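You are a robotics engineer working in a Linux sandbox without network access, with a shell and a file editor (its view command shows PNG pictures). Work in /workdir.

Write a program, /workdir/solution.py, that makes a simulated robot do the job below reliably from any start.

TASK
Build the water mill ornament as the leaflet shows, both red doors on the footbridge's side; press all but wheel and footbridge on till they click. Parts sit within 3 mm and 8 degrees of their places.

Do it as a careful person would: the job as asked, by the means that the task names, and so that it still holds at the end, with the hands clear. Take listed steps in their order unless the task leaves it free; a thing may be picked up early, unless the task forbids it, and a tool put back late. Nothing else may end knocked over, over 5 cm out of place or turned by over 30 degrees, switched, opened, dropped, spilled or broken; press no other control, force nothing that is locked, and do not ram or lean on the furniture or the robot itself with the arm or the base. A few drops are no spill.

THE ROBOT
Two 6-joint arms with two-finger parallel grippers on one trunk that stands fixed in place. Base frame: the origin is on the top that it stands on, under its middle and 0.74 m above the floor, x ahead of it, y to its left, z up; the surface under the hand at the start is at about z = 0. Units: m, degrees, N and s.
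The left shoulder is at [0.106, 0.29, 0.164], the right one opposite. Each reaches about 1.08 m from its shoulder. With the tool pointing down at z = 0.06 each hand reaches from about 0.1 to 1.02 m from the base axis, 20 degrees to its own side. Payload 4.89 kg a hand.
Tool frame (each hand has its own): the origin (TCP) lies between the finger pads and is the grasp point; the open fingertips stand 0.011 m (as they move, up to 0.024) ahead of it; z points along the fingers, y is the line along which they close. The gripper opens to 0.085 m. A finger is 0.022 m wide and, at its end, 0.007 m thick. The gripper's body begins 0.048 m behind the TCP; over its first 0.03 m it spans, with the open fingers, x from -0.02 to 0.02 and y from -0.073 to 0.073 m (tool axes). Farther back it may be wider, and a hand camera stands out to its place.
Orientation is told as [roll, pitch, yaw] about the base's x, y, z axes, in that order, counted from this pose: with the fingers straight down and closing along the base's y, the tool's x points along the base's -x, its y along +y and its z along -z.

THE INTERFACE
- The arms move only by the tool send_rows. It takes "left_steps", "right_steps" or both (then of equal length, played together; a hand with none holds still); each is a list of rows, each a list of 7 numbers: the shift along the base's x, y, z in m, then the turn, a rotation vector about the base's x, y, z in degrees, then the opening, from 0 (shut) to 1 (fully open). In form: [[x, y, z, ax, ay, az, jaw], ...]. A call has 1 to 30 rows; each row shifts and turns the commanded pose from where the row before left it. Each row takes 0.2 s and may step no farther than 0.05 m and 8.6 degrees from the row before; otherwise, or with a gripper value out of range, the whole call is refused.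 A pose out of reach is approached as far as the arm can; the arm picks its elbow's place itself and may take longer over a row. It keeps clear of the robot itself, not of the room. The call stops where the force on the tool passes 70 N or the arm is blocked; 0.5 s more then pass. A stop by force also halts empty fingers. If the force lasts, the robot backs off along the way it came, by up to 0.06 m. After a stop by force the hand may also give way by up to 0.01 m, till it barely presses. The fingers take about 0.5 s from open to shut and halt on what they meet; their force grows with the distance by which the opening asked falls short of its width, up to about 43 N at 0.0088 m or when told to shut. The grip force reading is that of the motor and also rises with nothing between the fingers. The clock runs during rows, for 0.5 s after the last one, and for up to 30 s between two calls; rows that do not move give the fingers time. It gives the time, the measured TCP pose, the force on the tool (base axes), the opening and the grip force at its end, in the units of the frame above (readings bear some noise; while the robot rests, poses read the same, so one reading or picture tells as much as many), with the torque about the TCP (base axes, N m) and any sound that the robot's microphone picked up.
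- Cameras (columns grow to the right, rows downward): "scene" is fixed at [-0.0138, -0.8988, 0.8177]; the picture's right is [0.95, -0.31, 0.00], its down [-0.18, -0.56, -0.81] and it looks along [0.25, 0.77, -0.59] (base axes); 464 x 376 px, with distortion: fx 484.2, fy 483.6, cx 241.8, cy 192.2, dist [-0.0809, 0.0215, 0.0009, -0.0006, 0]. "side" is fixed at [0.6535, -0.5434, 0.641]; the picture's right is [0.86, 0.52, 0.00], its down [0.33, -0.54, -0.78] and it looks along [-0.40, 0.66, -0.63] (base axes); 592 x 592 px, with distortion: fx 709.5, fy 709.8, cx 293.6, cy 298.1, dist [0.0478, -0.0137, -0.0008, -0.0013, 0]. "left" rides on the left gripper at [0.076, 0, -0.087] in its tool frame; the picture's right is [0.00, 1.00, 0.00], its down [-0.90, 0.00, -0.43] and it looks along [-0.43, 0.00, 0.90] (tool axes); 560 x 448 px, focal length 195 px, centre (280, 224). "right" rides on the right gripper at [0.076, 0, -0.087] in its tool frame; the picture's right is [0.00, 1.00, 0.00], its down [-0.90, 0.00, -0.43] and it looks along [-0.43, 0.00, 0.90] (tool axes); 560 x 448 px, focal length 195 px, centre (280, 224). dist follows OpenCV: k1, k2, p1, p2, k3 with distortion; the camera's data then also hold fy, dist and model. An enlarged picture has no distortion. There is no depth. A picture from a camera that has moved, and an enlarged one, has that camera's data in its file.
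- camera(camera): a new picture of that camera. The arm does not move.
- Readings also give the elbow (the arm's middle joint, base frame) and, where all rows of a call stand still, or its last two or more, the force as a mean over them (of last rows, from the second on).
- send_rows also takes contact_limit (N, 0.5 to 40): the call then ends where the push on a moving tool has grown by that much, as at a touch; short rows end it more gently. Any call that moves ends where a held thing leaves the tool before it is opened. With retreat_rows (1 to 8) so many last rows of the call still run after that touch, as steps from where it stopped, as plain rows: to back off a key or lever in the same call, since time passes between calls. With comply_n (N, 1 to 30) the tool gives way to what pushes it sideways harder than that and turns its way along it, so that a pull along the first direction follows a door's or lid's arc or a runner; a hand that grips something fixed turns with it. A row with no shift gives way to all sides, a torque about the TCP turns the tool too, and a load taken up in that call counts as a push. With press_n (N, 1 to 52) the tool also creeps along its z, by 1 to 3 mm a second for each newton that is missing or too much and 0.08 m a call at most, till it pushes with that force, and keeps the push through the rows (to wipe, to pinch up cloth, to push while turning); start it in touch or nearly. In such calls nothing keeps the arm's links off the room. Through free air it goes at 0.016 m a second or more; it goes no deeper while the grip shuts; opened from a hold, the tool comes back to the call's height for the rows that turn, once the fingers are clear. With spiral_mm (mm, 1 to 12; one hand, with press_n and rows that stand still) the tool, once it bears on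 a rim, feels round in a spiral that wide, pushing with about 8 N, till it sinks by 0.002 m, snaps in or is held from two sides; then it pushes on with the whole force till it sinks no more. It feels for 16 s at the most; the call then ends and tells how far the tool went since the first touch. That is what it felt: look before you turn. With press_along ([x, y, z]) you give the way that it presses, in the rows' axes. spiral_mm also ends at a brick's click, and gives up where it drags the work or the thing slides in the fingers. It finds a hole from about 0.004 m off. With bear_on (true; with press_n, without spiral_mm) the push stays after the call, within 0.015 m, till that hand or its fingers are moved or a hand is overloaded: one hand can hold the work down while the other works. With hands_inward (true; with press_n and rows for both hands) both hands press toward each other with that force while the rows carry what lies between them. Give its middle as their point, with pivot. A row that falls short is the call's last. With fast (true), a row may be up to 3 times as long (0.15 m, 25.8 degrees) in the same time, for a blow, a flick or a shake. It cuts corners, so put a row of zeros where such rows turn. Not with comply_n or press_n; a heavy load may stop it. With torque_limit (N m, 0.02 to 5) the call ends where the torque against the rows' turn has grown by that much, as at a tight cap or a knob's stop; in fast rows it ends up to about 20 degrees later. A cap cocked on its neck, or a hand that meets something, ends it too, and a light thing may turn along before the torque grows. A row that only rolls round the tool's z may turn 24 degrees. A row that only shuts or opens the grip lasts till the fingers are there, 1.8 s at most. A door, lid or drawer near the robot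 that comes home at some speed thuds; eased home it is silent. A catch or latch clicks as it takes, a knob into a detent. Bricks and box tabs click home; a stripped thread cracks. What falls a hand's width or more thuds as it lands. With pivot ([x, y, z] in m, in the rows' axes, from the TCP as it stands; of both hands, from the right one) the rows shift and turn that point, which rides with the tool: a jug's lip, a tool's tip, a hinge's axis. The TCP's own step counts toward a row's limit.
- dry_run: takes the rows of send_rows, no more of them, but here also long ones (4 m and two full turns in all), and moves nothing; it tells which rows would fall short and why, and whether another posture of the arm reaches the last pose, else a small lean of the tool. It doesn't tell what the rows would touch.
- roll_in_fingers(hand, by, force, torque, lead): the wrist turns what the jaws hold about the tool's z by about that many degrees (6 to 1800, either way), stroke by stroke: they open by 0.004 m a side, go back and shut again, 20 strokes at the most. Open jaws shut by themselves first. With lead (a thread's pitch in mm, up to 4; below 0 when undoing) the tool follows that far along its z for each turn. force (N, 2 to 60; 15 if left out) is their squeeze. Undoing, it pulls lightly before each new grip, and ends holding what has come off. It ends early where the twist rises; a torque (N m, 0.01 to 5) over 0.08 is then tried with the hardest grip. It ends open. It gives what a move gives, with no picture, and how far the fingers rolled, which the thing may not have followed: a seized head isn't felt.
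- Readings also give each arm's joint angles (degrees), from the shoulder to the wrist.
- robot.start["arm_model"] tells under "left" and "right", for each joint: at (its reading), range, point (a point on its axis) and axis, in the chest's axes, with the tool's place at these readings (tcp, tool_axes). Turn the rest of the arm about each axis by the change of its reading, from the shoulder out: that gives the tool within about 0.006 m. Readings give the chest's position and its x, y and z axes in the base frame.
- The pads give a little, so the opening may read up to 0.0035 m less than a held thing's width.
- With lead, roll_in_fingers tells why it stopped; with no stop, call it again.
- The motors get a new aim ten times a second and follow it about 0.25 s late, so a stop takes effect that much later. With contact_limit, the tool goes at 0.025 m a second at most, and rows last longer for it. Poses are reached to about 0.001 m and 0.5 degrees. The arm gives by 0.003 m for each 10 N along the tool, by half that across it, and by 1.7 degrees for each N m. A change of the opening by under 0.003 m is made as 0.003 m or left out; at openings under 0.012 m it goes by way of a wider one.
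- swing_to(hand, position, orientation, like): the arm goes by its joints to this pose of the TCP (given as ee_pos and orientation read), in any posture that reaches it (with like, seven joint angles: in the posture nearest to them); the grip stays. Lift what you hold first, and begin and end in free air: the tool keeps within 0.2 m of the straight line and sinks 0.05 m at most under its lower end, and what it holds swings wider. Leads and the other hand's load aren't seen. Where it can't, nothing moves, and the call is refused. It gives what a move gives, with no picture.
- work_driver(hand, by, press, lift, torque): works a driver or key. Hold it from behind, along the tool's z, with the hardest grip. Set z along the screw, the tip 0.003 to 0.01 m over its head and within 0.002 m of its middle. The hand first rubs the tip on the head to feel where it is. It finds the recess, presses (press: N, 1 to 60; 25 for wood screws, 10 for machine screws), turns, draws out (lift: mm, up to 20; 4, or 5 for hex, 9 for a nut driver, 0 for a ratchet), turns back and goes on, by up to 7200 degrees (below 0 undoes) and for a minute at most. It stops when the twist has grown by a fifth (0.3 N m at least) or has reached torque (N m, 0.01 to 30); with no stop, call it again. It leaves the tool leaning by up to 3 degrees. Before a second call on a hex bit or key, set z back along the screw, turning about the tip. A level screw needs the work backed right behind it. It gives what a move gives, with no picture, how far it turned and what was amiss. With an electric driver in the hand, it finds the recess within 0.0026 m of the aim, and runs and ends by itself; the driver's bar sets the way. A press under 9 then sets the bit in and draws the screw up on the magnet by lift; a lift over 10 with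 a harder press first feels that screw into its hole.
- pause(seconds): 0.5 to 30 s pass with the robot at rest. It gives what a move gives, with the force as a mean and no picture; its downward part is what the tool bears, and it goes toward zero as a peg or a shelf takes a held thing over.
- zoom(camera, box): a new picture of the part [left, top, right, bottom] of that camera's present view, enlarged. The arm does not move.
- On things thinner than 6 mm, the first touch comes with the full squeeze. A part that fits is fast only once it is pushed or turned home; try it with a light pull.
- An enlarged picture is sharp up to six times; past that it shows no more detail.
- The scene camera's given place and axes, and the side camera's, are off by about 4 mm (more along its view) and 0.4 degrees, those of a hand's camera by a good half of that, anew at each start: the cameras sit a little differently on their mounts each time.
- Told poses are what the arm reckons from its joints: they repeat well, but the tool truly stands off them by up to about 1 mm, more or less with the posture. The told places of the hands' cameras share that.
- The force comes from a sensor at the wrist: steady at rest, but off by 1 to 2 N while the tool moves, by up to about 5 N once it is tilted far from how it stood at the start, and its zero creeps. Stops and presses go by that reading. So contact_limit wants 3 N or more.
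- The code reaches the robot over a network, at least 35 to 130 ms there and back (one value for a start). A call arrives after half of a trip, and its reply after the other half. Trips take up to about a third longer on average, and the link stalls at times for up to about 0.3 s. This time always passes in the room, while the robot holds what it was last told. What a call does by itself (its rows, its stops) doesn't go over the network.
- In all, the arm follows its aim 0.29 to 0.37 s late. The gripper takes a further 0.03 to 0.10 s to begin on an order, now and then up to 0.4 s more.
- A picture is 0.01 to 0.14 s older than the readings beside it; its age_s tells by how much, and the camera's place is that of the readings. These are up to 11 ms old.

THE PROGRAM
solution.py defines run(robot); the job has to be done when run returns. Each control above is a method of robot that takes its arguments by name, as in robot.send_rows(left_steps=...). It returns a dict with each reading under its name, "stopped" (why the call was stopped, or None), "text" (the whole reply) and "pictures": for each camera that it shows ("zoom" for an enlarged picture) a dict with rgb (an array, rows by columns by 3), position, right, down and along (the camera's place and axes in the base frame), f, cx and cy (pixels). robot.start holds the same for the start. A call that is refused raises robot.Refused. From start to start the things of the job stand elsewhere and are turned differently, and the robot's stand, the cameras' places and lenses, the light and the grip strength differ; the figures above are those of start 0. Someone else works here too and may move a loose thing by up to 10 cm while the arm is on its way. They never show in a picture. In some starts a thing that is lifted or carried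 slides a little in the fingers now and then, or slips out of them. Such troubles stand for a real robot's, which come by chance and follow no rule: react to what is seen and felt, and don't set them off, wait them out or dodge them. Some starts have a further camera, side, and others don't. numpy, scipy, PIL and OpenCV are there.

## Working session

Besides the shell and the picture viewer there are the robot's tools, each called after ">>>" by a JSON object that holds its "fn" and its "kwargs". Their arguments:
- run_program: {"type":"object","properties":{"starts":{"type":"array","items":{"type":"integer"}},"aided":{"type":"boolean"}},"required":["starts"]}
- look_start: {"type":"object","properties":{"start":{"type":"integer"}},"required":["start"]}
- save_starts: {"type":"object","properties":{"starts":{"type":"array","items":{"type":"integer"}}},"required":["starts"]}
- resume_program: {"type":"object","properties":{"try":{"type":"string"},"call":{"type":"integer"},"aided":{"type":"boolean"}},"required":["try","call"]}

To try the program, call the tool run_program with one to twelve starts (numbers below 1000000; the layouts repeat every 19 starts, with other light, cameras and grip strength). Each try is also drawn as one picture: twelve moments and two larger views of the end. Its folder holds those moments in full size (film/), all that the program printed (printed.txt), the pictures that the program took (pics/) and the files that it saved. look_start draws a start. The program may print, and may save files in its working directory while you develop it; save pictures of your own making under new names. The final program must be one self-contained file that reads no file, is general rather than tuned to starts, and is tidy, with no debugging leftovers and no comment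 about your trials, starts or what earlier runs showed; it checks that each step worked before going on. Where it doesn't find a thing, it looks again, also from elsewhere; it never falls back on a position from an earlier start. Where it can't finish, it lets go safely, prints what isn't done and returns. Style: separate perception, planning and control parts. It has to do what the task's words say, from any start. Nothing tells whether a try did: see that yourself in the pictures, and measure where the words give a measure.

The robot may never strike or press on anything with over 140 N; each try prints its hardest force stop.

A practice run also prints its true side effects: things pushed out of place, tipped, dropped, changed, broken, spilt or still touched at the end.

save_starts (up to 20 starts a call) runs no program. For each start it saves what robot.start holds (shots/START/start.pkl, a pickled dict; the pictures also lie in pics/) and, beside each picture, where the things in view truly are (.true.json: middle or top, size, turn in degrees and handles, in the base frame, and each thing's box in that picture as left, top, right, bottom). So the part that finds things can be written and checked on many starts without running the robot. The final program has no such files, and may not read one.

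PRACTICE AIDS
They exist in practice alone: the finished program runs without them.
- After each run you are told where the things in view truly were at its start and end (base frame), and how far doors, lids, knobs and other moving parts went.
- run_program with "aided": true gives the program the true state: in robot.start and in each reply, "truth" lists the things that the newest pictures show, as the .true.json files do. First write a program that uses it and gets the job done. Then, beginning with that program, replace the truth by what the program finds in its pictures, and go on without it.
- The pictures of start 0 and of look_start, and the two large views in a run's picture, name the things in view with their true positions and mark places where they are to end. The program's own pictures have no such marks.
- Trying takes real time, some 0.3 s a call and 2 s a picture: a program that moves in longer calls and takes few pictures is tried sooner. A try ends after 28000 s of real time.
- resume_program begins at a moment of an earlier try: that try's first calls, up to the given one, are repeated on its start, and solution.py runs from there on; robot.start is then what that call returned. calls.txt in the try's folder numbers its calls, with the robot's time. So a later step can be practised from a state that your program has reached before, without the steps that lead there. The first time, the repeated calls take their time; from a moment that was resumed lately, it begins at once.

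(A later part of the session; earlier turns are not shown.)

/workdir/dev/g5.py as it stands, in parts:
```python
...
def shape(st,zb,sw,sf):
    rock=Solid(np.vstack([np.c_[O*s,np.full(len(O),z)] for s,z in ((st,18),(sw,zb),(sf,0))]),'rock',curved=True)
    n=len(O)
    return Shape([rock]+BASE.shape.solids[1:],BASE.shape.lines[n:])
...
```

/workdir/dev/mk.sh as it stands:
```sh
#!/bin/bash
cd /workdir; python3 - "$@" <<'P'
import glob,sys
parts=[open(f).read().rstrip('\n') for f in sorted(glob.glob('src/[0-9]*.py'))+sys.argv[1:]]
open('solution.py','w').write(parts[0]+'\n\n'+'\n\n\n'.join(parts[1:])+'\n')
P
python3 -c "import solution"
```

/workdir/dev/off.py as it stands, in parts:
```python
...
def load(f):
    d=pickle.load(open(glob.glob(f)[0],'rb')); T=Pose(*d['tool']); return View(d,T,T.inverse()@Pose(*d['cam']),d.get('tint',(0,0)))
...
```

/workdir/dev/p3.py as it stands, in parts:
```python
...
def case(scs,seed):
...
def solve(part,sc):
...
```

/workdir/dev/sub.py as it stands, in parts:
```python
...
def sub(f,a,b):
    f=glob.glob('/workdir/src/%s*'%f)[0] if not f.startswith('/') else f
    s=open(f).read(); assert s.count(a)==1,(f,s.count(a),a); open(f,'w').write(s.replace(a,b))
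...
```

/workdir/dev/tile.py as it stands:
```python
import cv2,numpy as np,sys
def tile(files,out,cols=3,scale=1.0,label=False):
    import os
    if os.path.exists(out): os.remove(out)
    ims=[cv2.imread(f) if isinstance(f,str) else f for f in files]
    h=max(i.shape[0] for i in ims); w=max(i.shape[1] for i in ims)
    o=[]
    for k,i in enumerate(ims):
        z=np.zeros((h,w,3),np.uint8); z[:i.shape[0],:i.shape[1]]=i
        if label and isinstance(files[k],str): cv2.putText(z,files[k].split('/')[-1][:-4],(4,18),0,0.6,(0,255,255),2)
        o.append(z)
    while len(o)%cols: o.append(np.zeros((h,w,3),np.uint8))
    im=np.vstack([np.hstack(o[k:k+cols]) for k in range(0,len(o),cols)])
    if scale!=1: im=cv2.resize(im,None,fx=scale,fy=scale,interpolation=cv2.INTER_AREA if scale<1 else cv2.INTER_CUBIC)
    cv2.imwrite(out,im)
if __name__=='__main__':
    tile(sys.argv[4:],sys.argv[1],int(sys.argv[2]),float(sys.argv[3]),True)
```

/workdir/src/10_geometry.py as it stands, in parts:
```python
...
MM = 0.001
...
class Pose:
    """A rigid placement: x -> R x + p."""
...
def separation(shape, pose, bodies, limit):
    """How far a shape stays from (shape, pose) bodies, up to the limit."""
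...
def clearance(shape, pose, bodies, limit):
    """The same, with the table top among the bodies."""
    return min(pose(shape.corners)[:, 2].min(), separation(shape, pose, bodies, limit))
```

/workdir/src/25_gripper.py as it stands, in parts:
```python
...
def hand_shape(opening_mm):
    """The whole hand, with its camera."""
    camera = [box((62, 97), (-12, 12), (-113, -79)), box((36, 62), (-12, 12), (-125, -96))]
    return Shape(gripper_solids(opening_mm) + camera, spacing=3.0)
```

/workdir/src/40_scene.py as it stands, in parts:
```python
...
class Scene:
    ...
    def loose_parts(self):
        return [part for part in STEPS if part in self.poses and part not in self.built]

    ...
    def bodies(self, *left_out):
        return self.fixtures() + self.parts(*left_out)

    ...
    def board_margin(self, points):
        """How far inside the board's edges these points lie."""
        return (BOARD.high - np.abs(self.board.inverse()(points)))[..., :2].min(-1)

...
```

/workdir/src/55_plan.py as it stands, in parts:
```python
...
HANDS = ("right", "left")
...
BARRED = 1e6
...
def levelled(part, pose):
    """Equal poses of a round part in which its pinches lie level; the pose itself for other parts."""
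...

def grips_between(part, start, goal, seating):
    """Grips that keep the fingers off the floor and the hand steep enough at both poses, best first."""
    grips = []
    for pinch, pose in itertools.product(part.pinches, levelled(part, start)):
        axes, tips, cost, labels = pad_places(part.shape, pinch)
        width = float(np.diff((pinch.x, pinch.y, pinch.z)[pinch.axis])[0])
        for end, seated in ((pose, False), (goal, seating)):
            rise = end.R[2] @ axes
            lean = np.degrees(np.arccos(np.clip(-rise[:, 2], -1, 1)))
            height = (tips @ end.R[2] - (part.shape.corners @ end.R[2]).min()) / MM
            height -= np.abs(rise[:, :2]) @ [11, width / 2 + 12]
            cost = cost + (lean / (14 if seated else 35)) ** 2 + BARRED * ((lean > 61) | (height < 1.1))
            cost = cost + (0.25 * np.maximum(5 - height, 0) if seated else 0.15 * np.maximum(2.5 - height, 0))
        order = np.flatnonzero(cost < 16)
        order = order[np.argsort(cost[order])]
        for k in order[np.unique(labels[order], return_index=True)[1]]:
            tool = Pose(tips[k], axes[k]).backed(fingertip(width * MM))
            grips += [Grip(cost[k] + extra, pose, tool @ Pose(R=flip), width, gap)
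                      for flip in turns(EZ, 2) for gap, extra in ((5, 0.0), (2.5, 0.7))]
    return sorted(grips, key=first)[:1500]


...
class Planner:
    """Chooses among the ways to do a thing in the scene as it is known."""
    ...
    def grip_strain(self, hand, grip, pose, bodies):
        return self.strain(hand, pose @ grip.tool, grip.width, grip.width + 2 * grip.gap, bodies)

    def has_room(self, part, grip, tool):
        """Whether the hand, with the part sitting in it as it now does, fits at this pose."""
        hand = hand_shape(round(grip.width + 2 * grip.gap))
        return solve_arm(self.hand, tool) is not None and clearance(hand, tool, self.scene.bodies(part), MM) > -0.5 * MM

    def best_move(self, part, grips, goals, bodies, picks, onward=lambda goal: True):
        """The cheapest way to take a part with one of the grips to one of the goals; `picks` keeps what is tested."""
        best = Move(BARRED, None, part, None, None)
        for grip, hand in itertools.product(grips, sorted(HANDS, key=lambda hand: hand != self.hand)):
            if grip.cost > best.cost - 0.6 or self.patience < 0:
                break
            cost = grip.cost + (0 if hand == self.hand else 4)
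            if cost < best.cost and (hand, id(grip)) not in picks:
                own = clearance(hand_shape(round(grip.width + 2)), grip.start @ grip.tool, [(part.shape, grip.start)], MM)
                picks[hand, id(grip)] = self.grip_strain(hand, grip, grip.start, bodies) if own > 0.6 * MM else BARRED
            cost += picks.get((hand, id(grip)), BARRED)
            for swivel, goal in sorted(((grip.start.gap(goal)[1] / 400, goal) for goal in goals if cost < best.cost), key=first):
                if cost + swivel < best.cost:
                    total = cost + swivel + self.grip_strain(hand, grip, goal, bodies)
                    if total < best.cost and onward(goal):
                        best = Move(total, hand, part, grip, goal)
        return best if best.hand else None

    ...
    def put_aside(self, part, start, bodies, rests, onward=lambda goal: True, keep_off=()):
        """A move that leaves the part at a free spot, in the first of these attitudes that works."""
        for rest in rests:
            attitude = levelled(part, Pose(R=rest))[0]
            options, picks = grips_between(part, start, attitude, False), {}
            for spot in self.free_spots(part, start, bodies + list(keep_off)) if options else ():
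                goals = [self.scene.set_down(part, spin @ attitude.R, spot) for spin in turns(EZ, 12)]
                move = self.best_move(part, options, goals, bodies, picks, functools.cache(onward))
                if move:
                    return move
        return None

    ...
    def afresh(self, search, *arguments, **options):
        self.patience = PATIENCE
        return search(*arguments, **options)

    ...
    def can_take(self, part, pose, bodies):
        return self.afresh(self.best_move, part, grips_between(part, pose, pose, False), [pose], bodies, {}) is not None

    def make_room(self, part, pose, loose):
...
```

```bash
cd /workdir; cat src/10_geometry.py src/30_fit.py | head -c 29000
```

```text
# ---------------------------------------------------------------------------
# Geometry
# ---------------------------------------------------------------------------

MM = 0.001
EX, EY, EZ = np.eye(3)
SWATCHES = 1200

Edges = collections.namedtuple("Edges", "points tangents normal_a normal_b soft weights")
Swatches = collections.namedtuple("Swatches", "points normals paints area")


def first(items):
    return items[0]


def unit(v):
    return np.asarray(v, float) / max(np.linalg.norm(v), 1e-12)


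def turn(axis, degrees):
    return Rotation.from_rotvec(unit(axis) * np.radians(degrees)).as_matrix()


def angle_between(a, b):
    return float(np.degrees(np.arccos(np.clip(unit(a) @ unit(b), -1.0, 1.0))))


def heading(v):
    return float(np.degrees(np.arctan2(v[1], v[0])))


def swing(a, b):
    """The smallest rotation that takes direction a to direction b."""
    axis = np.cross(a, b)
    return turn(axis if axis.any() else np.cross(a, np.roll(a, 1)), angle_between(a, b))


class Pose:
    """A rigid placement: x -> R x + p."""

    def __init__(self, p=(0.0, 0.0, 0.0), R=None):
        self.p = np.array(p, float)
        self.R = np.eye(3) if R is None else np.array(R, float)

    def __matmul__(self, other):
        return Pose(self.R @ other.p + self.p, self.R @ other.R)

    def __call__(self, points):
        return np.asarray(points, float) @ self.R.T + self.p

    def inverse(self):
        return Pose(-self.R.T @ self.p, self.R.T)

    def shifted(self, by):
        return Pose(self.p + by, self.R)

    def backed(self, distance):
        """The same pose, drawn back along its own z."""
        return self.shifted(-distance * self.R[:, 2])

    def turned(self, R, about):
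        return Pose(R @ (self.p - about) + about, R @ self.R)

    def gap(self, other):
        """Distance and angle (degrees) to another pose."""
        angle = Rotation.from_matrix(self.R.T @ other.R).magnitude()
        return float(np.linalg.norm(self.p - other.p)), float(np.degrees(angle))


class Solid:
    """A convex body. `paint` names its colour; a `curved` one shows its facets only in outline."""

    def __init__(self, corners_mm, paint=None, curved=False, drawn=True):
        self.corners = np.array(corners_mm, float) * MM
        self.paint, self.drawn = paint, drawn
        hull = ConvexHull(self.corners)
        self.triangles, self.normals = self.corners[hull.simplices], hull.equations[:, :3]
        face = (np.abs(hull.equations[:, None] - hull.equations[None]).max(2) < 1e-6).argmax(1)
        self.planes = hull.equations[np.unique(face)]
        self.edges = []
        for a, neighbours in enumerate(hull.neighbors):
            for b in neighbours:
                if a < b and face[a] != face[b]:
                    ends = self.corners[np.intersect1d(hull.simplices[a], hull.simplices[b])]
                    soft = curved and self.normals[a] @ self.normals[b] > 0.92
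                    self.edges.append((*ends, self.normals[a], self.normals[b], soft))


def box(x, y, z, paint=None, **options):
    return Solid(list(itertools.product(x, y, z)), paint, **options)


def ring(radius, z, centre=(0.0, 0.0), sides=24):
    a = np.arange(sides) * 2 * np.pi / sides
    radius = radius * 2 / (1 + np.cos(np.pi / sides))
    return np.c_[centre[0] + radius * np.cos(a), centre[1] + radius * np.sin(a), np.full(sides, z)]


def lathe(profile, paint=None, centre=(0.0, 0.0), sides=24, axes=(0, 1, 2), drawn=True):
    """A turned body from (radius, height) pairs; `axes` lays it along another axis."""
    corners = np.vstack([ring(r, z, centre, sides) for r, z in profile])
    return Solid(corners[:, list(axes)], paint, curved=True, drawn=drawn)


def outline(corners_mm, normal=None):
    """A closed line on a surface; without a normal it runs round the z axis."""
    corners = np.array(corners_mm, float) * MM
    lines = []
    for a, b in zip(corners, np.roll(corners, -1, 0)):
        facing = unit((a + b) * [1, 1, 0] if normal is None else normal)
        lines.append((a, b, facing, facing, False))
    return lines


def points_along(a, b, spacing):
    count = max(1, round(np.linalg.norm(b - a) / spacing))
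    return a + (b - a) * (np.arange(count)[:, None] + 0.5) / count


def chain(places, spacing=0.03):
    return np.vstack([points_along(a, b, spacing) for a, b in zip(places, places[1:])] + [places])


class Shape:
    """Solids and painted lines, with sample points on their edges and faces."""

    def __init__(self, solids, lines=(), spacing=2.0):
        self.solids, self.lines, self.spacing = list(solids), list(lines), spacing * MM
        self.corners = np.vstack([s.corners for s in self.solids])
        self.low, self.high = self.corners.min(0), self.corners.max(0)
        self.middle, self.radius = (self.low + self.high) / 2, np.linalg.norm(self.high - self.low) / 2
        self.planes = np.vstack([s.planes for s in self.solids])
        self.paints = sorted({s.paint for s in self.solids if s.paint})
        self.firsts = np.cumsum([0] + [len(s.planes) for s in self.solids[:-1]])

    def edges(self):
        """Samples along everything that can show as an edge in a picture."""
        rows = []
        for a, b, na, nb, soft in [e for s in self.solids if s.drawn for e in s.edges] + self.lines:
            points = points_along(a, b, self.spacing)
            weight = min(1.0, 2 * np.linalg.norm(b - a) / len(points) / self.spacing)
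            rows += [(point, unit(b - a), na, nb, soft, weight) for point in points]
        return Edges(*map(np.array, zip(*rows)))

    def swatches(self):
        """Samples spread evenly over the faces, each standing for the same area."""
        triangles = np.vstack([s.triangles for s in self.solids])
        normals = np.vstack([s.normals for s in self.solids])
        paints = np.array([s.paint for s in self.solids for _ in s.normals])
        sides = triangles[:, 1:] - triangles[:, :1]
        areas = np.cumsum(np.linalg.norm(np.cross(sides[:, 0], sides[:, 1]), axis=1) / 2)
        steps = np.arange(SWATCHES) + 0.5
        index = np.searchsorted(areas, steps / SWATCHES * areas[-1])
        shares = steps[:, None] * [0.7548777, 0.5698403] % 1
        shares = np.where(shares.sum(1, keepdims=True) > 1, 1 - shares, shares)
        points = triangles[index, 0] + (shares[..., None] * sides[index]).sum(1)
        return Swatches(points, normals[index], paints[index], areas[-1] / SWATCHES)

    def skin(self):
        """Samples that stand for the body when its distance to another is measured."""
        samples = [points_along(a, b, 1.5 * self.spacing) for s in self.solids for a, b, *_ in s.edges]
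        samples = np.vstack(samples + [self.corners])
        return samples[np.unique(np.rint(samples / (0.6 * self.spacing)), axis=0, return_index=True)[1]]

    def distances(self, points):
        """How far each point (in the shape's frame) is from it, at least; negative inside."""
        return np.maximum.reduceat(points @ self.planes[:, :3].T + self.planes[:, 3], self.firsts, axis=1).min(1)

    def distance(self, points, limit):
        """The least distance of any of the points, if it is under the limit."""
        near = ((points > self.low - limit) & (points < self.high + limit)).all(1)
        return float(self.distances(points[near]).min(initial=limit))

    def hides(self, points, eye):
        """Which points are hidden from the eye by this shape (all in its own frame)."""
        hidden, sight = np.zeros(len(points), bool), eye - points
        centre = eye - self.middle
        near = centre @ centre - (sight @ centre) ** 2 / (sight ** 2).sum(1) < self.radius ** 2
        height = points[near] @ self.planes[:, :3].T + self.planes[:, 3] + 0.1 * MM
        rate = sight[near] @ self.planes[:, :3].T
        crossing = -height / np.where(np.abs(rate) < 1e-12, 1e-12, rate)
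        enters = np.maximum.reduceat(np.where(rate < 0, crossing, 0.0), self.firsts, axis=1)
        leaves = np.minimum.reduceat(np.where(rate >= 0, crossing, 1.0), self.firsts, axis=1)
        hidden[near] = (np.maximum(enters, 0.0) < np.minimum(leaves, 1.0)).any(1)
        return hidden

    def edges_seen_from(self, eye):
        """Indices of the edge samples that an eye (in the shape's frame) can see."""
        sight = eye - self.edges.points
        sight /= np.linalg.norm(sight, axis=1)[:, None]
        a, b = (sight * self.edges.normal_a).sum(1), (sight * self.edges.normal_b).sum(1)
        shown = np.flatnonzero(np.where(self.edges.soft, a * b < 0, np.maximum(a, b) > 0.12))
        return shown[~self.hides(self.edges.points[shown], eye)]


def separation(shape, pose, bodies, limit):
    """How far a shape stays from (shape, pose) bodies, up to the limit."""
    least = limit
    for other, other_pose in bodies:
        into = other_pose.inverse() @ pose
        if np.linalg.norm(into(shape.middle) - other.middle) < shape.radius + other.radius + limit:
            least = min(least, other.distance(into(shape.skin), limit), shape.distance(into.inverse()(other.skin), limit))
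    return least


def clearance(shape, pose, bodies, limit):
    """The same, with the table top among the bodies."""
    return min(pose(shape.corners)[:, 2].min(), separation(shape, pose, bodies, limit))
# ---------------------------------------------------------------------------
# Perception: pictures and the fitting of shapes to their edges
# ---------------------------------------------------------------------------

# Hues are (log red/green, log blue/green) less those of the board: a range and its width.
PAINTS = {
    "board": ((0.0, 0.0), (0.0, 0.0), 0.035), "table": ((0.27, -0.32), (0.35, -0.41), 0.04),
    "paper": ((0.17, -0.16), (0.22, -0.23), 0.04), "rock": ((0.20, -0.21), (0.225, -0.25), 0.03),
    "water": ((-0.16, 0.09), (-0.31, 0.14), 0.035), "grey": ((0.13, -0.11), (0.17, -0.18), 0.032),
    "cream": ((0.19, -0.23), (0.22, -0.29), 0.03), "red": ((0.72, -0.22), (1.2, -0.42), 0.09),
    "crimson": ((0.6, -0.07), (1.3, -0.25), 0.08), "brown": ((0.40, -0.22), (0.64, -0.46), 0.06),
    "wood": ((0.39, -0.32), (0.46, -0.46), 0.035), "ochre": ((0.38, -0.46), (0.47, -0.72), 0.04),
    "orange": ((0.58, -0.5), (0.74, -0.84), 0.06), "blue": ((-0.27, 0.2), (-0.48, 0.31), 0.045),
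    "green": ((-0.15, -0.4), (-0.45, -1.1), 0.14), "door": ((0.55, -0.11), (1.1, -0.3), 0.1),
}


def blurred(image, size):
    return cv2.GaussianBlur(image, (0, 0), size)


def slopes_of(rgb):
    """Brightness gradients of the three channels, in units of the picture's grain."""
    tone = blurred(np.sqrt(rgb.astype(np.float32) + 4.0), 0.9)
    across, down = cv2.Scharr(tone, cv2.CV_32F, 1, 0), cv2.Scharr(tone, cv2.CV_32F, 0, 1)
    grain = max(float(np.median(np.sqrt((across ** 2 + down ** 2).sum(2)))), 0.4)
    return across / grain, down / grain


def hues_of(rgb):
    tone = np.log(blurred(rgb.astype(np.float32), 1.0) + 6.0)
    return tone[..., ::2] - tone[..., 1:2]


class View:
    """One picture with the pose of its camera and the bodies that may stand in the way."""

    def __init__(self, picture, tool, mount, tint, screens=()):
        self.rgb = np.asarray(picture["rgb"])
        self.f, self.centre = picture["f"], np.array([picture["cx"], picture["cy"]]) - 0.5
        self.tool, self.camera = tool, tool @ mount
        self.tint, self.screens = tint, list(screens)
        self.slopes, self.hues, self.likenesses = slopes_of(self.rgb), hues_of(self.rgb), {}
        self.glare = cv2.blur(self.rgb[..., :2], (3, 3)).max(2) > 248

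    def among(self, bodies):
        """The same view with further bodies in the way."""
        view = copy.copy(self)
        view.screens = self.screens + list(bodies)
        return view

    def pixels(self, points):
        local = self.camera.inverse()(points)
        return local[..., :2] / np.maximum(local[..., 2:], 1e-3) * self.f + self.centre

    def at_height(self, pixels, z):
        """The points at that height which show at these pixels."""
        flat = (np.asarray(pixels) - self.centre) / self.f
        rays = np.concatenate([flat, np.ones_like(flat[..., :1])], -1) @ self.camera.R.T
        return self.camera.p + rays * (z - self.camera.p[2]) / np.minimum(rays[..., 2:], -0.05)

    def inside(self, pixels, margin=0):
        rows, columns = self.rgb.shape[:2]
        return ((pixels >= margin) & (pixels <= [columns - 1 - margin, rows - 1 - margin])).all(-1)

    def shows(self, points, margin=0):
        shown = self.inside(self.pixels(points), margin)
        shown[shown] = in_sight(points[shown], self.camera.p, self.screens)
        return shown

    def likeness(self, paint):
        """How much each pixel looks like that paint, from 0 to 1. Glare makes any paint look paler."""
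        if paint not in self.likenesses:
            start, end, width = map(np.float32, PAINTS[paint])
            offset, span = self.hues - np.float32(self.tint) - start, end - start
            offset -= np.clip(offset @ span / max(span @ span, 1e-9), 0, 1)[..., None] * span
            offset[self.glare & (offset[..., 0] < 0), 0] *= 0.2
            offset[self.glare & (offset[..., 1] > 0), 1] *= 0.2
            self.likenesses[paint] = 1 / (1 + ((offset ** 2).sum(2) / (1.5 * width) ** 2) ** 2)
        return self.likenesses[paint]

    def paint_or_ground(self, paint):
        """From 1 where a pixel looks like that paint to -1 where it looks like the board or the table."""
        return self.likeness(paint) - np.maximum(self.likeness("board"), self.likeness("table"))


def in_sight(points, eye, screens):
    free = np.ones(len(points), bool)
    for shape, pose in screens:
        back = pose.inverse()
        free[free] = ~shape.hides(back(points[free]), back(eye))
    return free


def sample(image, pixels):
    pixels = np.asarray(pixels, np.float32)
    return cv2.remap(image, pixels[..., 0], pixels[..., 1], cv2.INTER_LINEAR, borderMode=cv2.BORDER_REPLICATE)


class Probes:
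    """Short scans across the edges that a shape at a pose should show in one view."""

    def __init__(self, shape, pose, view, reach, skip=1):
        index = shape.edges_seen_from(pose.inverse()(view.camera.p))[::skip]
        points = pose(shape.edges.points[index])
        keep = view.shows(points, margin=4)
        self.index, self.points = index[keep], points[keep]
        self.weights = shape.edges.weights[self.index]
        self.at = view.pixels(self.points)
        along = view.pixels(self.points + 0.1 * MM * shape.edges.tangents[self.index] @ pose.R.T) - self.at
        along /= np.maximum(np.linalg.norm(along, axis=1), 1e-9)[:, None]
        self.normal = np.c_[-along[:, 1], along[:, 0]]
        local = view.camera.inverse()(self.points)
        slant = -(self.normal * local[:, :2]).sum(1) / local[:, 2]
        self.pull = np.c_[self.normal, slant] @ view.camera.R.T
        self.scale = view.f / local[:, 2]
        self.view = view
        if len(self.index):
            self._scan(reach, along)

    def _scan(self, reach, along):
        half = int(np.clip(np.ceil(reach * np.median(self.scale)), 3, 110))
        steps = np.arange(-half, half + 1)
        grid = self.at[:, None] + steps[None, :, None] * self.normal[:, None]
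        across, down = (sample(g, grid) for g in self.view.slopes)
        crossing = across * self.normal[:, None, :1] + down * self.normal[:, None, 1:]
        running = across * along[:, None, :1] + down * along[:, None, 1:]
        slope = np.linalg.norm(crossing, axis=2)
        before, here, after = slope[:, :-2], slope[:, 1:-1], slope[:, 2:]
        clear = np.maximum(here - 1.5 * np.linalg.norm(running, axis=2)[:, 1:-1] - 1.0, 0.0)
        self.strength = np.where((here > before) & (here >= after), clear / (clear + 3.0), 0.0)
        fine = 0.5 * (before - after) / np.minimum(before - 2 * here + after, -1e-6)
        self.offsets = (steps[1:-1] + np.clip(fine, -0.5, 0.5)) / self.scale[:, None]

    def nearest(self, shift, width):
        """Offset and merit of the best picture edge near each probe, once it is moved by `shift`."""
        width = np.maximum(width, 0.6 / self.scale)[:, None]
        merit = self.strength * np.exp(-0.5 * ((self.offsets - shift[:, None]) / width) ** 2)
        best = merit.argmax(1)[:, None]
        return np.take_along_axis(self.offsets, best, 1)[:, 0], np.take_along_axis(merit, best, 1)[:, 0]

    def scores(self, shifts, width):
        """Summed merit for many trial shifts (trials by probes) at once."""
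        spread = max(width * float(np.median(self.scale)), 0.8)
        bell = -0.5 * (np.arange(-int(3 * spread), int(3 * spread) + 1)[None] / spread) ** 2
        table = np.exp(ndimage.grey_dilation(np.log(self.strength + 1e-4), structure=bell, mode="constant", cval=-9))
        table = np.pad(table - 0.5 * table.mean(1, keepdims=True), ((0, 0), (1, 1)))
        column = np.rint(shifts * self.scale).astype(int) + table.shape[1] // 2
        return table[np.arange(len(table)), np.clip(column, 0, table.shape[1] - 1)] @ self.weights

    def rates(self, pivot):
        """How each probe's edge moves with a shift of the shape and a turn about the pivot."""
        return np.c_[self.pull, np.cross(self.points - pivot, self.pull)]


def paint_match(shape, pose, view, shifts=np.zeros((1, 3)), skip=1):
    """For each paint of a shape (rows) and each shift: the area that shows in that paint less the area
    that should and does not. Also the area that should."""
    swatches, eye = shape.swatches, pose.inverse()(view.camera.p)
    sight = eye - swatches.points
    areas = (sight * swatches.normals).sum(1) / np.linalg.norm(sight, axis=1) * swatches.area * skip
    index = np.flatnonzero(areas > 0)[::skip]
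    index = index[~shape.hides(swatches.points[index], eye)]
    index = index[view.shows(pose(swatches.points[index]))]
    slides = view.pixels(pose(shape.middle) + shifts) - view.pixels(pose(shape.middle))
    evidence, area = np.zeros((len(shape.paints), len(shifts))), np.zeros(len(shape.paints))
    for row, paint in enumerate(shape.paints):
        own = index[swatches.paints[index] == paint]
        if len(own):
            pixels = view.pixels(pose(swatches.points[own]))[None] + slides[:, None]
            evidence[row], area[row] = (2 * sample(view.likeness(paint), pixels) - 1) @ areas[own], areas[own].sum()
    return evidence, area


def paint_tally(shape, pose, views):
    """Evidence and area of each paint, summed over the views."""
    matches = [paint_match(shape, pose, view) for view in views]
    return sum(evidence[:, 0] for evidence, _ in matches), sum(area for _, area in matches)


def agreement(shape, pose, views):
    """From 1 where the shape shows wholly in its own paints to -1 where it does not at all."""
    evidence, area = paint_tally(shape, pose, views)
    return evidence.sum() / (area.sum() + 20 * MM ** 2)


def moved(pose, twist, pivot):
    return pose.turned(Rotation.from_rotvec(twist[3:]).as_matrix(), pivot).shifted(twist[:3])


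def freedom(shift_mm, turn_degrees, axes=np.eye(3)):
    """How far a pose may be off, along and about the given axes, as a matrix of twists."""
    spread = np.zeros((6, 6))
    spread[:3, :3] = axes * np.multiply(shift_mm, MM)
    spread[3:, 3:] = axes * np.radians(turn_degrees)
    return spread


def search_pose(shape, pose, views, spread):
    """Coarse alignment by trying many poses within the spread."""
    rng = np.random.default_rng(0)
    for shrink in (1.0, 0.4):
        pivot = pose(shape.middle)
        reach = shrink * (np.linalg.norm(spread[:3], 2) + 0.6 * shape.radius * np.linalg.norm(spread[3:], 2))
        probes = [p for p in (Probes(shape, pose, v, 2.5 * reach, skip=2) for v in views) if len(p.index)]
        if not probes:
            return pose
        rates = [p.rates(pivot) @ spread * shrink for p in probes]
        leaders = np.zeros((1, 6))
        for scatter in (1.0, 0.4, 0.2, 0.1):
            trials = np.vstack([leaders, leaders[rng.integers(len(leaders), size=1200)]
                                + scatter * rng.standard_normal((1200, 6))])
            score = sum(p.scores(trials @ r.T, 0.25 * scatter * reach) for p, r in zip(probes, rates))
            leaders = trials[np.argsort(-score)[:12]]
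        pose = moved(pose, spread @ leaders[0] * shrink, pivot)
    return pose


def refine_pose(shape, pose, views, spread, widths=(0.6, 0.35, 0.2, 0.15)):
    """Least-squares alignment to the nearest edges. Returns the pose and the share of edges found."""
    total, share = np.zeros(6), 0.0
    for width in np.multiply(widths, MM):
        pivot = pose(shape.middle)
        probes = [p for p in (Probes(shape, pose, v, 4 * width) for v in views) if len(p.index)]
        if sum(len(p.index) for p in probes) < 12:
            return pose, 0.0
        rates = [p.rates(pivot) @ spread for p in probes]
        weights = np.concatenate([p.weights for p in probes])
        all_rates, step = np.vstack(rates), np.zeros(6)
        for _ in range(4):
            found = [p.nearest(r @ step, width) for p, r in zip(probes, rates)]
            offsets, merit = (np.concatenate(column) for column in zip(*found))
            trust = weights * merit / (0.3 * MM) ** 2
            step = np.linalg.solve(all_rates.T @ (all_rates * trust[:, None]) + np.eye(6),
                                   all_rates.T @ (trust * offsets) - total)
        total += step
        pose = moved(pose, spread @ step, pivot)
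        share = float(weights @ merit / (weights.sum() + 8))
    return pose, share


def pull_of(shape, pose, view, found, share):
    """What the pose found in one view asks of another pose: the probes, their weights and their weighted offsets."""
    probes = Probes(shape, found, view, 1 * MM)
    root = np.sqrt(probes.weights / max(probes.weights.sum(), 1.0) * share * 8) / (0.1 * MM)
    return probes, root[:, None], ((probes.points - pose(shape.edges.points[probes.index])) * probes.pull).sum(1) * root


def best_step(rows, offsets, spread):
    rows = np.vstack(rows) @ spread
    return spread @ np.linalg.solve(rows.T @ rows + np.eye(len(spread)), rows.T @ np.concatenate(offsets))


def fit_pose(shape, pose, views, spread):
    """The best pose within the spread and the share of edges found. Each of several views may be a little off."""
    pose = search_pose(shape, pose, views, spread)
    if len(views) == 1:
        return refine_pose(shape, pose, views, spread)
    for align, leeway in ((fit_pose, 1.3), (refine_pose, 0.5)):
        seen = [align(shape, pose, [view], freedom((leeway, leeway, 0.01), leeway, view.camera.R)) for view in views]
        pulls, pivot = [pull_of(shape, pose, view, *fit) for view, fit in zip(views, seen)], pose(shape.middle)
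        rows = [0.3 * probes.rates(pivot) * root for probes, root, _ in pulls]
        pose = moved(pose, best_step(rows, [0.3 * offsets for _, _, offsets in pulls], spread), pivot)
    return pose, float(np.mean([share for _, share in seen]))


def fit_mount(shape, pose, views, mount, spread):
    """The camera's place on the hand and the shape's pose that make all the views agree."""
    pulls = [pull_of(shape, pose, view, *fit_pose(shape, pose, [view], freedom(3.5, 1.0))) for view in views]
    pivot = pose(shape.middle)
    rows = [np.c_[probes.rates(pivot), -probes.rates(view.camera.p) @ np.kron(np.eye(2), view.tool.R)] * root
            for view, (probes, root, _) in zip(views, pulls)]
    step = best_step(rows, [offsets for _, _, offsets in pulls], block_diag(spread, freedom(2.0, 0.4)))
    return moved(mount, step[6:], mount.p), moved(pose, step[:6], pivot)
```

```bash
cd /workdir/dev; cat p1.py; export OMP_NUM_THREADS=1; (timeout 540 python3 p3.py 'range(0,60,2)' > a.out 2>&1 &) ; timeout 540 python3 p3.py 'range(1,60,2)' > b.out 2>&1; sleep 2; cat a.out b.out | cut -c1-150
```

```text
from off import *
import time,traceback
PARTS={p.name:p for p in [BASE,WHEEL_REST]+STEPS}
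def mkscene(rec):
    poses,b,l,cl=rec; sc=Scene(); sc.board=Pose(*b); sc.leaflet=Pose(*l); sc.clutter=[(Shape([Solid(c/MM)],spacing=6.0),Pose()) for c in cl]
    for n,P in poses.items():
        p=PARTS[n]; P=Pose(*P)
        if p is not WHEEL and not (p is BASE and angle_between(P.R[:,2],EZ)>3) and not(n=='stone storey' and angle_between(P.R[:,2],EZ)>6):
            rest=min([r@a@s@sp for r in p.rests for a in p.alike for s in p.same for sp in p.spins] if p in STEPS else [np.eye(3)],key=lambda r:angle_between(r[2],P.R[2]))
            P=sc.set_down(p,swing(P.R@rest[2],EZ)@P.R,P(p.shape.middle))
        sc.poses[p]=P
    return sc
MOUNT=Pose((0.076,0,-0.087),CAMERA_AXES)
def lean(T): return angle_between(T.R[:,2],-EZ)
def dry(sc,verbose=True):
    pl=Planner(sc); out=[]; cur=[Pose(sc.board.p+(0.01,0,LOOKOUT),DOWN)]
    def go(T,op=85,load=None):
        try: path=pl.crossing(cur[0],T,op,load)
        except Setback: print(ps(cur[0]),ps(T),[solve_arm(pl.hand,x)[0].round() for x in (cur[0],T)]); raise
        if path_through(pl.hand,[cur[0],path[0]]) is None or path_through(pl.hand,[path[-1],T]) is None: out.append('!!LEG')
        cur[0]=T
    def inspect(p):
        k=sc.poses[p]; axis=k.R[:,0] if abs(k.R[2,0])<.7 else k.R[:,2]
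        for b in (40,220,130,310):
            T=pl.viewpoint(MOUNT,cur[0],p,heading(axis)+b)
            if T is None: out.append('!!view')
            else: go(T)
    def use(h):
        if h!=pl.hand:
            go(PARKED[pl.hand]); pl.hand=h; cur[0]=PARKED[h]; out.append('<'+h+'>'); go(Pose(sc.board.p+(0.01,0,LOOKOUT),DOWN)); cal()
    def cal():
        vs=pl.round_views(MOUNT,sc.poses[BASE].p)
        if len(vs)<4: out.append('!!cal%d'%len(vs))
        for T in vs: go(T)
    def do(m):
        use(m.hand); g=m.grip; T=g.start@g.tool; U=m.goal@g.tool
        out.append('%s(%.1f %.0f/%.0f)'%(m.part.name[:3],m.cost,lean(T),lean(U)))
        go(T.backed(STANDOFF),round(g.width+2*g.gap)); cur[0]=T.shifted(.02*EZ); sc.poses.pop(m.part)
        if m.part is not BASE: go(U.shifted(HOVER*EZ),round(g.width),Load(m.part,g,g.tool.inverse()))
        sc.place(m.part,m.goal); cur[0]=U.backed(STANDOFF)
    t0=time.time()
    try:
        cal()
        for k in range(4):
            if pl.base_is_borne(sc.poses[BASE],5*MM): break
            s=sc.poses[BASE]; m=pl.base_move(); do(m)
            if m.part is BASE: out.append('d%.0f/%.0f'%(s.gap(m.goal)[0]*1e3,s.gap(m.goal)[1]))
        for p in STEPS:
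            for k in range(6):
                inspect(p)
                if sc.is_seated(p): break
                do(pl.next_move(p))
            if p.push:
                h,T=pl.pressing_pose(p)
                if h!=pl.hand or lean(T)>1: out.append('press:%s%.0f'%(h[0],lean(T)))
                sc.clicked.add(p)
            sc.built.append(p); go(Pose(sc.board.p+(0.01,0,LOOKOUT),DOWN))
    except Setback as e: out.append('!!SETBACK %s %s'%(e,traceback.format_exc().splitlines()[-7:-3] if verbose else ''))
    return ' '.join(out)+' %.0fs'%(time.time()-t0)
if __name__=='__main__':
    scs=pickle.load(open('scenes.pkl','rb'))
    for k in (sys.argv[1:] or scs): print(k,dry(mkscene(scs[k])),flush=True)
BAD 0 L33 green p tilt82 z9 m69 !!no way to take the green plant 1s
ok  2 L31 stone s tilt0 z9 m1 lsto(6.4 7/7) 14s
ok  4 L29 red pla tilt0 z9 m56 rred(3.9 15/15) 2s
BAD 6 L25 chimney tilt88 z27 m-2 !!no way to take the chimney pot 0s
ok  8 L29 timbere tilt90 z9 m115 rtim(5.1 45/45) rtim(1.6 0/0) 4s
ok  10 L31 red pla tilt0 z9 m122 rred(4.3 15/15) 3s
ok  1 L26 chimney tilt92 z9 m105 rchi(1.2 5/10) rchi(7.0 28/60) rchi(1.6 0/0) 6s
ok  3 L31 air sto tilt0 z9 m112 DRAG air 15 rair(1.6 0/0) 22s
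ok  5 L28 green p tilt0 z27 m69 DRAG gre 15 rgre(5.6 0/0) 18s
ok  7 L34 footbri tilt90 z9 m105 rfoo(6.1 30/60) rfoo(1.6 0/0) 5s
BAD 9 L25 red pla tilt82 z9 m63 !!no way to take the red plant 1s
ok  11 L20 wheel tilt90 z9 m129 rwhe(4.4 15/10) rwhe(8.1 42/23) 3s
ok  13 L33 red pla tilt0 z27 m102 rred(5.5 0/0) 6s
ok  15 L34 green p tilt0 z27 m88 rgre(4.3 15/15) 4s
BAD 17 L29 red pla tilt98 z9 m77 !!no way to take the red plant 1s
ok  19 L27 roof tilt90 z9 m99 rroo(9.7 38/52) rroo(1.2 0/0) 5s
BAD 21 L23 green p tilt98 z27 m-1 !!no way to take the green plant 1s
BAD 23 L19 green p tilt82 z9 m98 rred(7.9 45/52) !!no way to take the green plant 4s
ok  25 L26 wheel tilt90 z9 m7 DRAG whe 15 rwhe(4.4 15/10) rwhe(7.0 57/7) 46s
ok  27 L19 green p tilt0 z9 m110 rgre(4.1 15/15) 2s
ok  29 L34 air sto tilt180 z9 m116 DRAG air 15 rair(7.3 45/45) rair(7.4 38/52) rair(1.6 0/0) 37s
BAD 31 L27 red pla tilt82 z9 m20 !!no way to take the red plant 1s
```

```bash
cd /workdir/dev; export OMP_NUM_THREADS=1; cat > q1.py <<'E'
from p3 import *
scs=pickle.load(open('scenes2.pkl','rb'))
for seed in eval(sys.argv[1]):
    key,part,sc=case(scs,seed); P=sc.poses[part]; pl=Planner(sc); bodies=sc.bodies(part)
    print(seed,key,part.name,ps(P),[np.round(r[2],2) for r in part.rests])
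    seat=sc.seat(part); loose=[o for o in sc.loose_parts() if o is not part]
    print(' covered',separation(part.shape, seat, [(o.shape, sc.poses[o]) for o in loose], 3 * MM),'route from seat',pl.afresh(pl.route,part,seat,bodies,0,16) is not None)
    g=grips_between(part,P,P,False); print(' grips',len(g),[round(x.cost,1) for x in g[:5]],'can_take',pl.can_take(part,P,bodies))
    for stops in (0,1,2):
        t0=time.time(); m=pl.afresh(pl.route,part,P,bodies,stops); print('  route',stops,m and m.cost,'%.1f'%(time.time()-t0))
E
timeout 300 python3 q1.py '[0,9,17,6,23]'
```

```text
0 33 green plant [295.26 69.59 18.31] rpy 44.56 -79.37 103.43 [array([0., 0., 1.]), array([ 0.13,  0.98, -0.14]), array([0.98, 0.13, 0.13])]
 covered 0.003 route from seat True
 grips 0 [] can_take False
  route 0 None 0.0
  route 1 5.934824256467629 0.5
  route 2 5.934824256467629 0.8
9 25 red plant [445.27 -40.08 18.31] rpy 44.56 -79.37 -143.64 [array([0., 0., 1.]), array([ 0.13,  0.98, -0.14]), array([0.98, 0.13, 0.13])]
 covered 0.003 route from seat True
 grips 0 [] can_take False
  route 0 None 0.0
  route 1 5.777107263119669 0.3
  route 2 5.777107263119669 0.6
17 29 red plant [367.96 -62.82 20.69] rpy 97.91 -7.43 145.61 [array([0., 0., 1.]), array([ 0.13,  0.98, -0.14]), array([0.98, 0.13, 0.13])]
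 covered 0.003 route from seat True
 grips 0 [] can_take False
  route 0 None 0.0
  route 1 7.77615494198522 0.3
  route 2 7.77615494198522 0.6
6 25 chimney pot [232.60 20.51 33.74] rpy 87.81 7.49 -108.02 [array([0., 0., 1.]), array([-0.13,  0.99,  0.04])]
 covered 0.003 route from seat True
 grips 0 [] can_take False
  route 0 None 0.0
  route 1 None 0.3
  route 2 1.1492445111658989 0.8
23 19 green plant [391.14 91.19 18.31] rpy 44.56 -79.37 88.14 [array([0., 0., 1.]), array([ 0.13,  0.98, -0.14]), array([0.98, 0.13, 0.13])]
 covered 0.003 route from seat True
 grips 0 [] can_take False
  route 0 None 0.0
  route 1 5.995283834203566 0.4
  route 2 5.995283834203566 0.7
```

```bash
cd /workdir/dev; cat sub.py; cat > e.py <<'E'
from sub import *
sub('55','''        width = float(np.diff((pinch.x, pinch.y, pinch.z)[pinch.axis])[0])
''','''        width = float(np.diff((pinch.x, pinch.y, pinch.z)[pinch.axis])[0])
        if part.leafy:  # the leaves stay as they lie; it is the pads that go round the foot
            spin, pose = start.R.T @ pose.R, start
            axes, tips = spin @ axes, tips @ spin.T
''')
sub('55','''                own = clearance(hand_shape(round(grip.width + 2)), grip.start @ grip.tool, [(part.shape, grip.start)], MM)
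                picks[hand, id(grip)] = self.grip_strain(hand, grip, grip.start, bodies) if own > 0.6 * MM else BARRED
''','''                picks[hand, id(grip)] = self.pick_strain(hand, part, grip, bodies)
''')
sub('55','''    def has_room(self''','''    def pick_strain(self, hand, part, grip, bodies):
        own = clearance(hand_shape(round(grip.width + 2)), grip.start @ grip.tool, [(part.shape, grip.start)], MM)
        return self.grip_strain(hand, grip, grip.start, bodies) if own > 0.6 * MM else BARRED

    def has_room(self''')
sub('55','''        return self.afresh(self.best_move, part, grips_between(part, pose, pose, False), [pose], bodies, {}) is not None
''','''        grips = grips_between(part, pose, attitude_of(part, pose.R), False)
        return any(self.pick_strain(hand, part, grip, bodies) < BARRED for grip in grips for hand in HANDS)
''')
sub('55','''def grips_between(''','''def attitude_of(part, R):
    """A pose in that attitude, in which a grip on a round part lies as it does when it is taken."""
    return Pose(R=R) if part.leafy else levelled(part, Pose(R=R))[0]


def grips_between(''')
sub('55','attitude = levelled(part, Pose(R=rest))[0]','attitude = attitude_of(part, rest)')
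E
python3 e.py; cd ..; bash dev/mk.sh; cd dev; export OMP_NUM_THREADS=1; head -20 off.py; timeout 500 python3 p3.py '[0,9,17,6,23,21,31,3,5,25,29]' | cut -c1-150
```

```text
import glob
def sub(f,a,b):
    f=glob.glob('/workdir/src/%s*'%f)[0] if not f.startswith('/') else f
    s=open(f).read(); assert s.count(a)==1,(f,s.count(a),a); open(f,'w').write(s.replace(a,b))
def between(f,a,z,b):
    f=glob.glob('/workdir/src/%s*'%f)[0] if not f.startswith('/') else f
    s=open(f).read(); assert s.count(a)==1,(f,s.count(a),a); i=s.index(a); j=s.index(z,i) if z else len(s); open(f,'w').write(s[:i]+b+s[j:])
import sys,glob,json,os
src=''.join(open(f).read()+'\n\n' for f in sorted(glob.glob('/workdir/src/[0-8]*.py')))
exec(compile(src,'src','exec'))
np.set_printoptions(suppress=True,linewidth=170,precision=4)
from tile import tile
def draw(view,items,scale=1,color=(255,0,255)):
    im=cv2.resize(view.rgb[:,:,::-1].copy(),None,fx=scale,fy=scale,interpolation=cv2.INTER_CUBIC)
    for shape,pose in items:
        p=Probes(shape,pose,view,0.001)
        if not len(p.index): continue
        o,m=p.nearest(np.zeros(len(p.index)),0.0002)
        for u,mm in zip(p.at,m): cv2.circle(im,tuple(int(round(x*16)) for x in (u+.5)*scale-.5),12,(0,255,0) if mm>.3 else color,-1,cv2.LINE_AA,4)
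    return im
import pickle
def load(f):
    d=pickle.load(open(glob.glob(f)[0],'rb')); T=Pose(*d['tool']); return View(d,T,T.inverse()@Pose(*d['cam']),d.get('tint',(0,0)))
def ps(P): return '[%s] rpy %s'%(' '.join('%.2f'%x for x in P.p*1000),' '.join('%.2f'%x for x in Rotation.from_matrix(P.R).as_euler('xyz',degrees=True)))
def PP(p,rpy): return Pose(np.array(p)*MM,Rotation.from_euler('xyz',rpy,degrees=True).as_matrix())
def unroll(v,P,r,L,name):
    # picture resampled on the plane through the axis that faces the camera, and on the near mantle line
ok  0 L33 green p tilt82 z9 m69 rgre(6.0 30/52) rgre(3.9 15/15) 6s
ok  9 L25 red pla tilt82 z9 m63 rred(9.1 60/23) 1s
ok  17 L29 red pla tilt98 z9 m77 rred(7.8 45/52) rred(4.1 15/15) 6s
ok  6 L25 chimney tilt88 z27 m-2 rchi(1.1 5/5) rchi(6.9 28/60) rchi(1.6 0/0) 5s
ok  23 L19 green p tilt82 z9 m98 rgre(6.0 22/60) rgre(4.3 15/15) 6s
ok  21 L23 green p tilt98 z27 m-1 rgre(2.0 7/7) lgre(12.4 53/45) lgre(4.0 15/15) 6s
ok  31 L27 red pla tilt82 z9 m20 rred(5.9 22/60) rred(4.3 15/15) 5s
ok  3 L31 air sto tilt0 z9 m112 rair(2.6 0/0) 2s
ok  5 L28 green p tilt0 z27 m69 DRAG gre 15 rgre(5.6 0/0) 13s
ok  25 L26 wheel tilt90 z9 m7 rwhe(4.4 15/10) rwhe(7.0 57/7) 7s
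ok  29 L34 air sto tilt180 z9 m116 DRAG air 15 rair(7.3 45/45) rair(7.4 38/52) rair(1.6 0/0) 11s
```

```bash
cd /workdir/dev; export OMP_NUM_THREADS=1; cat > q2.py <<'E'
from p3 import *
import signal,cProfile,pstats
scs=pickle.load(open('scenes2.pkl','rb'))
seed=int(sys.argv[1])
key,part,sc=case(scs,seed); P=sc.poses[part]; print(seed,key,part.name,ps(P),sc.board_margin(P(part.shape.middle)))
def h(*a): raise KeyboardInterrupt
signal.signal(signal.SIGALRM,h); signal.alarm(int(sys.argv[2]))
pr=cProfile.Profile(); pr.enable()
try: print(solve(part,sc))
except KeyboardInterrupt: print(' < '.join(f.name for f in traceback.extract_tb(sys.exc_info()[2])))
pr.disable(); pstats.Stats(pr).sort_stats('cumtime').print_stats(22)
E
timeout 100 python3 q2.py 12 60 | cut -c1-150 | grep -v '^$'; timeout 100 python3 q2.py 33 60 | cut -c1-150| grep -v '^$'
```

```text
12 27 stone storey [273.87 117.42 72.00] rpy 180.00 0.00 61.36 0.14094755022525915
<module> < solve < next_move < afresh < route < put_aside < best_move < grip_strain < strain < <genexpr> < clearance < separation < distance < _all < 
         24107455 function calls (24088639 primitive calls) in 60.001 seconds
   Ordered by: cumulative time
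   List reduced from 320 to 22 due to restriction <22>
   ncalls  tottime  percall  cumtime  percall filename:lineno(function)
        1    0.000    0.000   60.000   60.000 /workdir/dev/p3.py:19(solve)
        1    0.001    0.001   60.000   60.000 src:1504(next_move)
        4    0.001    0.000   59.346   14.837 src:1500(afresh)
     16/4    0.006    0.000   59.346   14.836 src:1491(route)
     14/2    0.006    0.000   57.560   28.780 src:1479(put_aside)
        3    0.047    0.016   57.218   19.073 src:1449(best_move)
     7861    0.036    0.000   55.505    0.007 src:1437(grip_strain)
     7861    0.105    0.000   55.418    0.007 src:1424(strain)
    40772    2.069    0.000   44.591    0.001 src:222(separation)
    32970    0.087    0.000   43.614    0.001 src:232(clearance)
7334/7333    0.027    0.000   37.601    0.005 {built-in method builtins.any}
    35101    0.071    0.000   37.554    0.001 src:1429(<genexpr>)
   562077    9.465    0.000   30.712    0.000 src:195(distance)
   572963    3.670    0.000   12.754    0.000 src:191(distances)
33534/14847    0.068    0.000   10.785    0.001 {built-in method builtins.all}
    17872    0.042    0.000   10.747    0.001 src:1431(<genexpr>)
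  1813526   10.734    0.000   10.734    0.000 {method 'reduce' of 'numpy.ufunc' objects}
    10886    0.085    0.000    9.224    0.001 src:1415(reaches)
  1101836    7.589    0.000    7.790    0.000 src:71(__call__)
   562077    0.293    0.000    7.645    0.000 {method 'all' of 'numpy.ndarray' objects}
     1021    0.005    0.000    7.088    0.007 src:1440(pick_strain)
33 33 roof [302.71 78.78 37.82] rpy -130.28 0.00 -170.58 0.09168073998390883
<module> < solve < next_move < afresh < route < put_aside < best_move < grip_strain < strain < <genexpr> < clearance < separation < distance < distanc
         24725913 function calls (24701828 primitive calls) in 60.001 seconds
   Ordered by: cumulative time
   List reduced from 320 to 22 due to restriction <22>
   ncalls  tottime  percall  cumtime  percall filename:lineno(function)
        1    0.000    0.000   60.000   60.000 /workdir/dev/p3.py:19(solve)
        1    0.002    0.002   60.000   60.000 src:1504(next_move)
        4    0.001    0.000   59.867   14.967 src:1500(afresh)
     16/4    0.001    0.000   59.866   14.967 src:1491(route)
     14/2    0.002    0.000   59.415   29.707 src:1479(put_aside)
        3    0.045    0.015   59.394   19.798 src:1449(best_move)
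     6275    0.036    0.000   58.204    0.009 src:1437(grip_strain)
     6275    0.105    0.000   58.129    0.009 src:1424(strain)
    42680    2.056    0.000   44.592    0.001 src:222(separation)
    30701    0.083    0.000   42.807    0.001 src:232(clearance)
6323/6322    0.024    0.000   33.624    0.005 {built-in method builtins.any}
    30036    0.059    0.000   33.587    0.001 src:1429(<genexpr>)
   636713   10.161    0.000   31.764    0.000 src:195(distance)
36220/12264    0.086    0.000   14.362    0.001 {built-in method builtins.all}
    17967    0.041    0.000   14.321    0.001 src:1431(<genexpr>)
    11978    0.115    0.000   12.653    0.001 src:1415(reaches)
   648719    3.818    0.000   12.596    0.000 src:191(distances)
  2037050   11.063    0.000   11.063    0.000 {method 'reduce' of 'numpy.ufunc' objects}
  1153979    8.115    0.000    8.328    0.000 src:71(__call__)
   636713    0.330    0.000    8.030    0.000 {method 'all' of 'numpy.ndarray' objects}
      709    0.004    0.000    5.720    0.008 src:1440(pick_strain)
```

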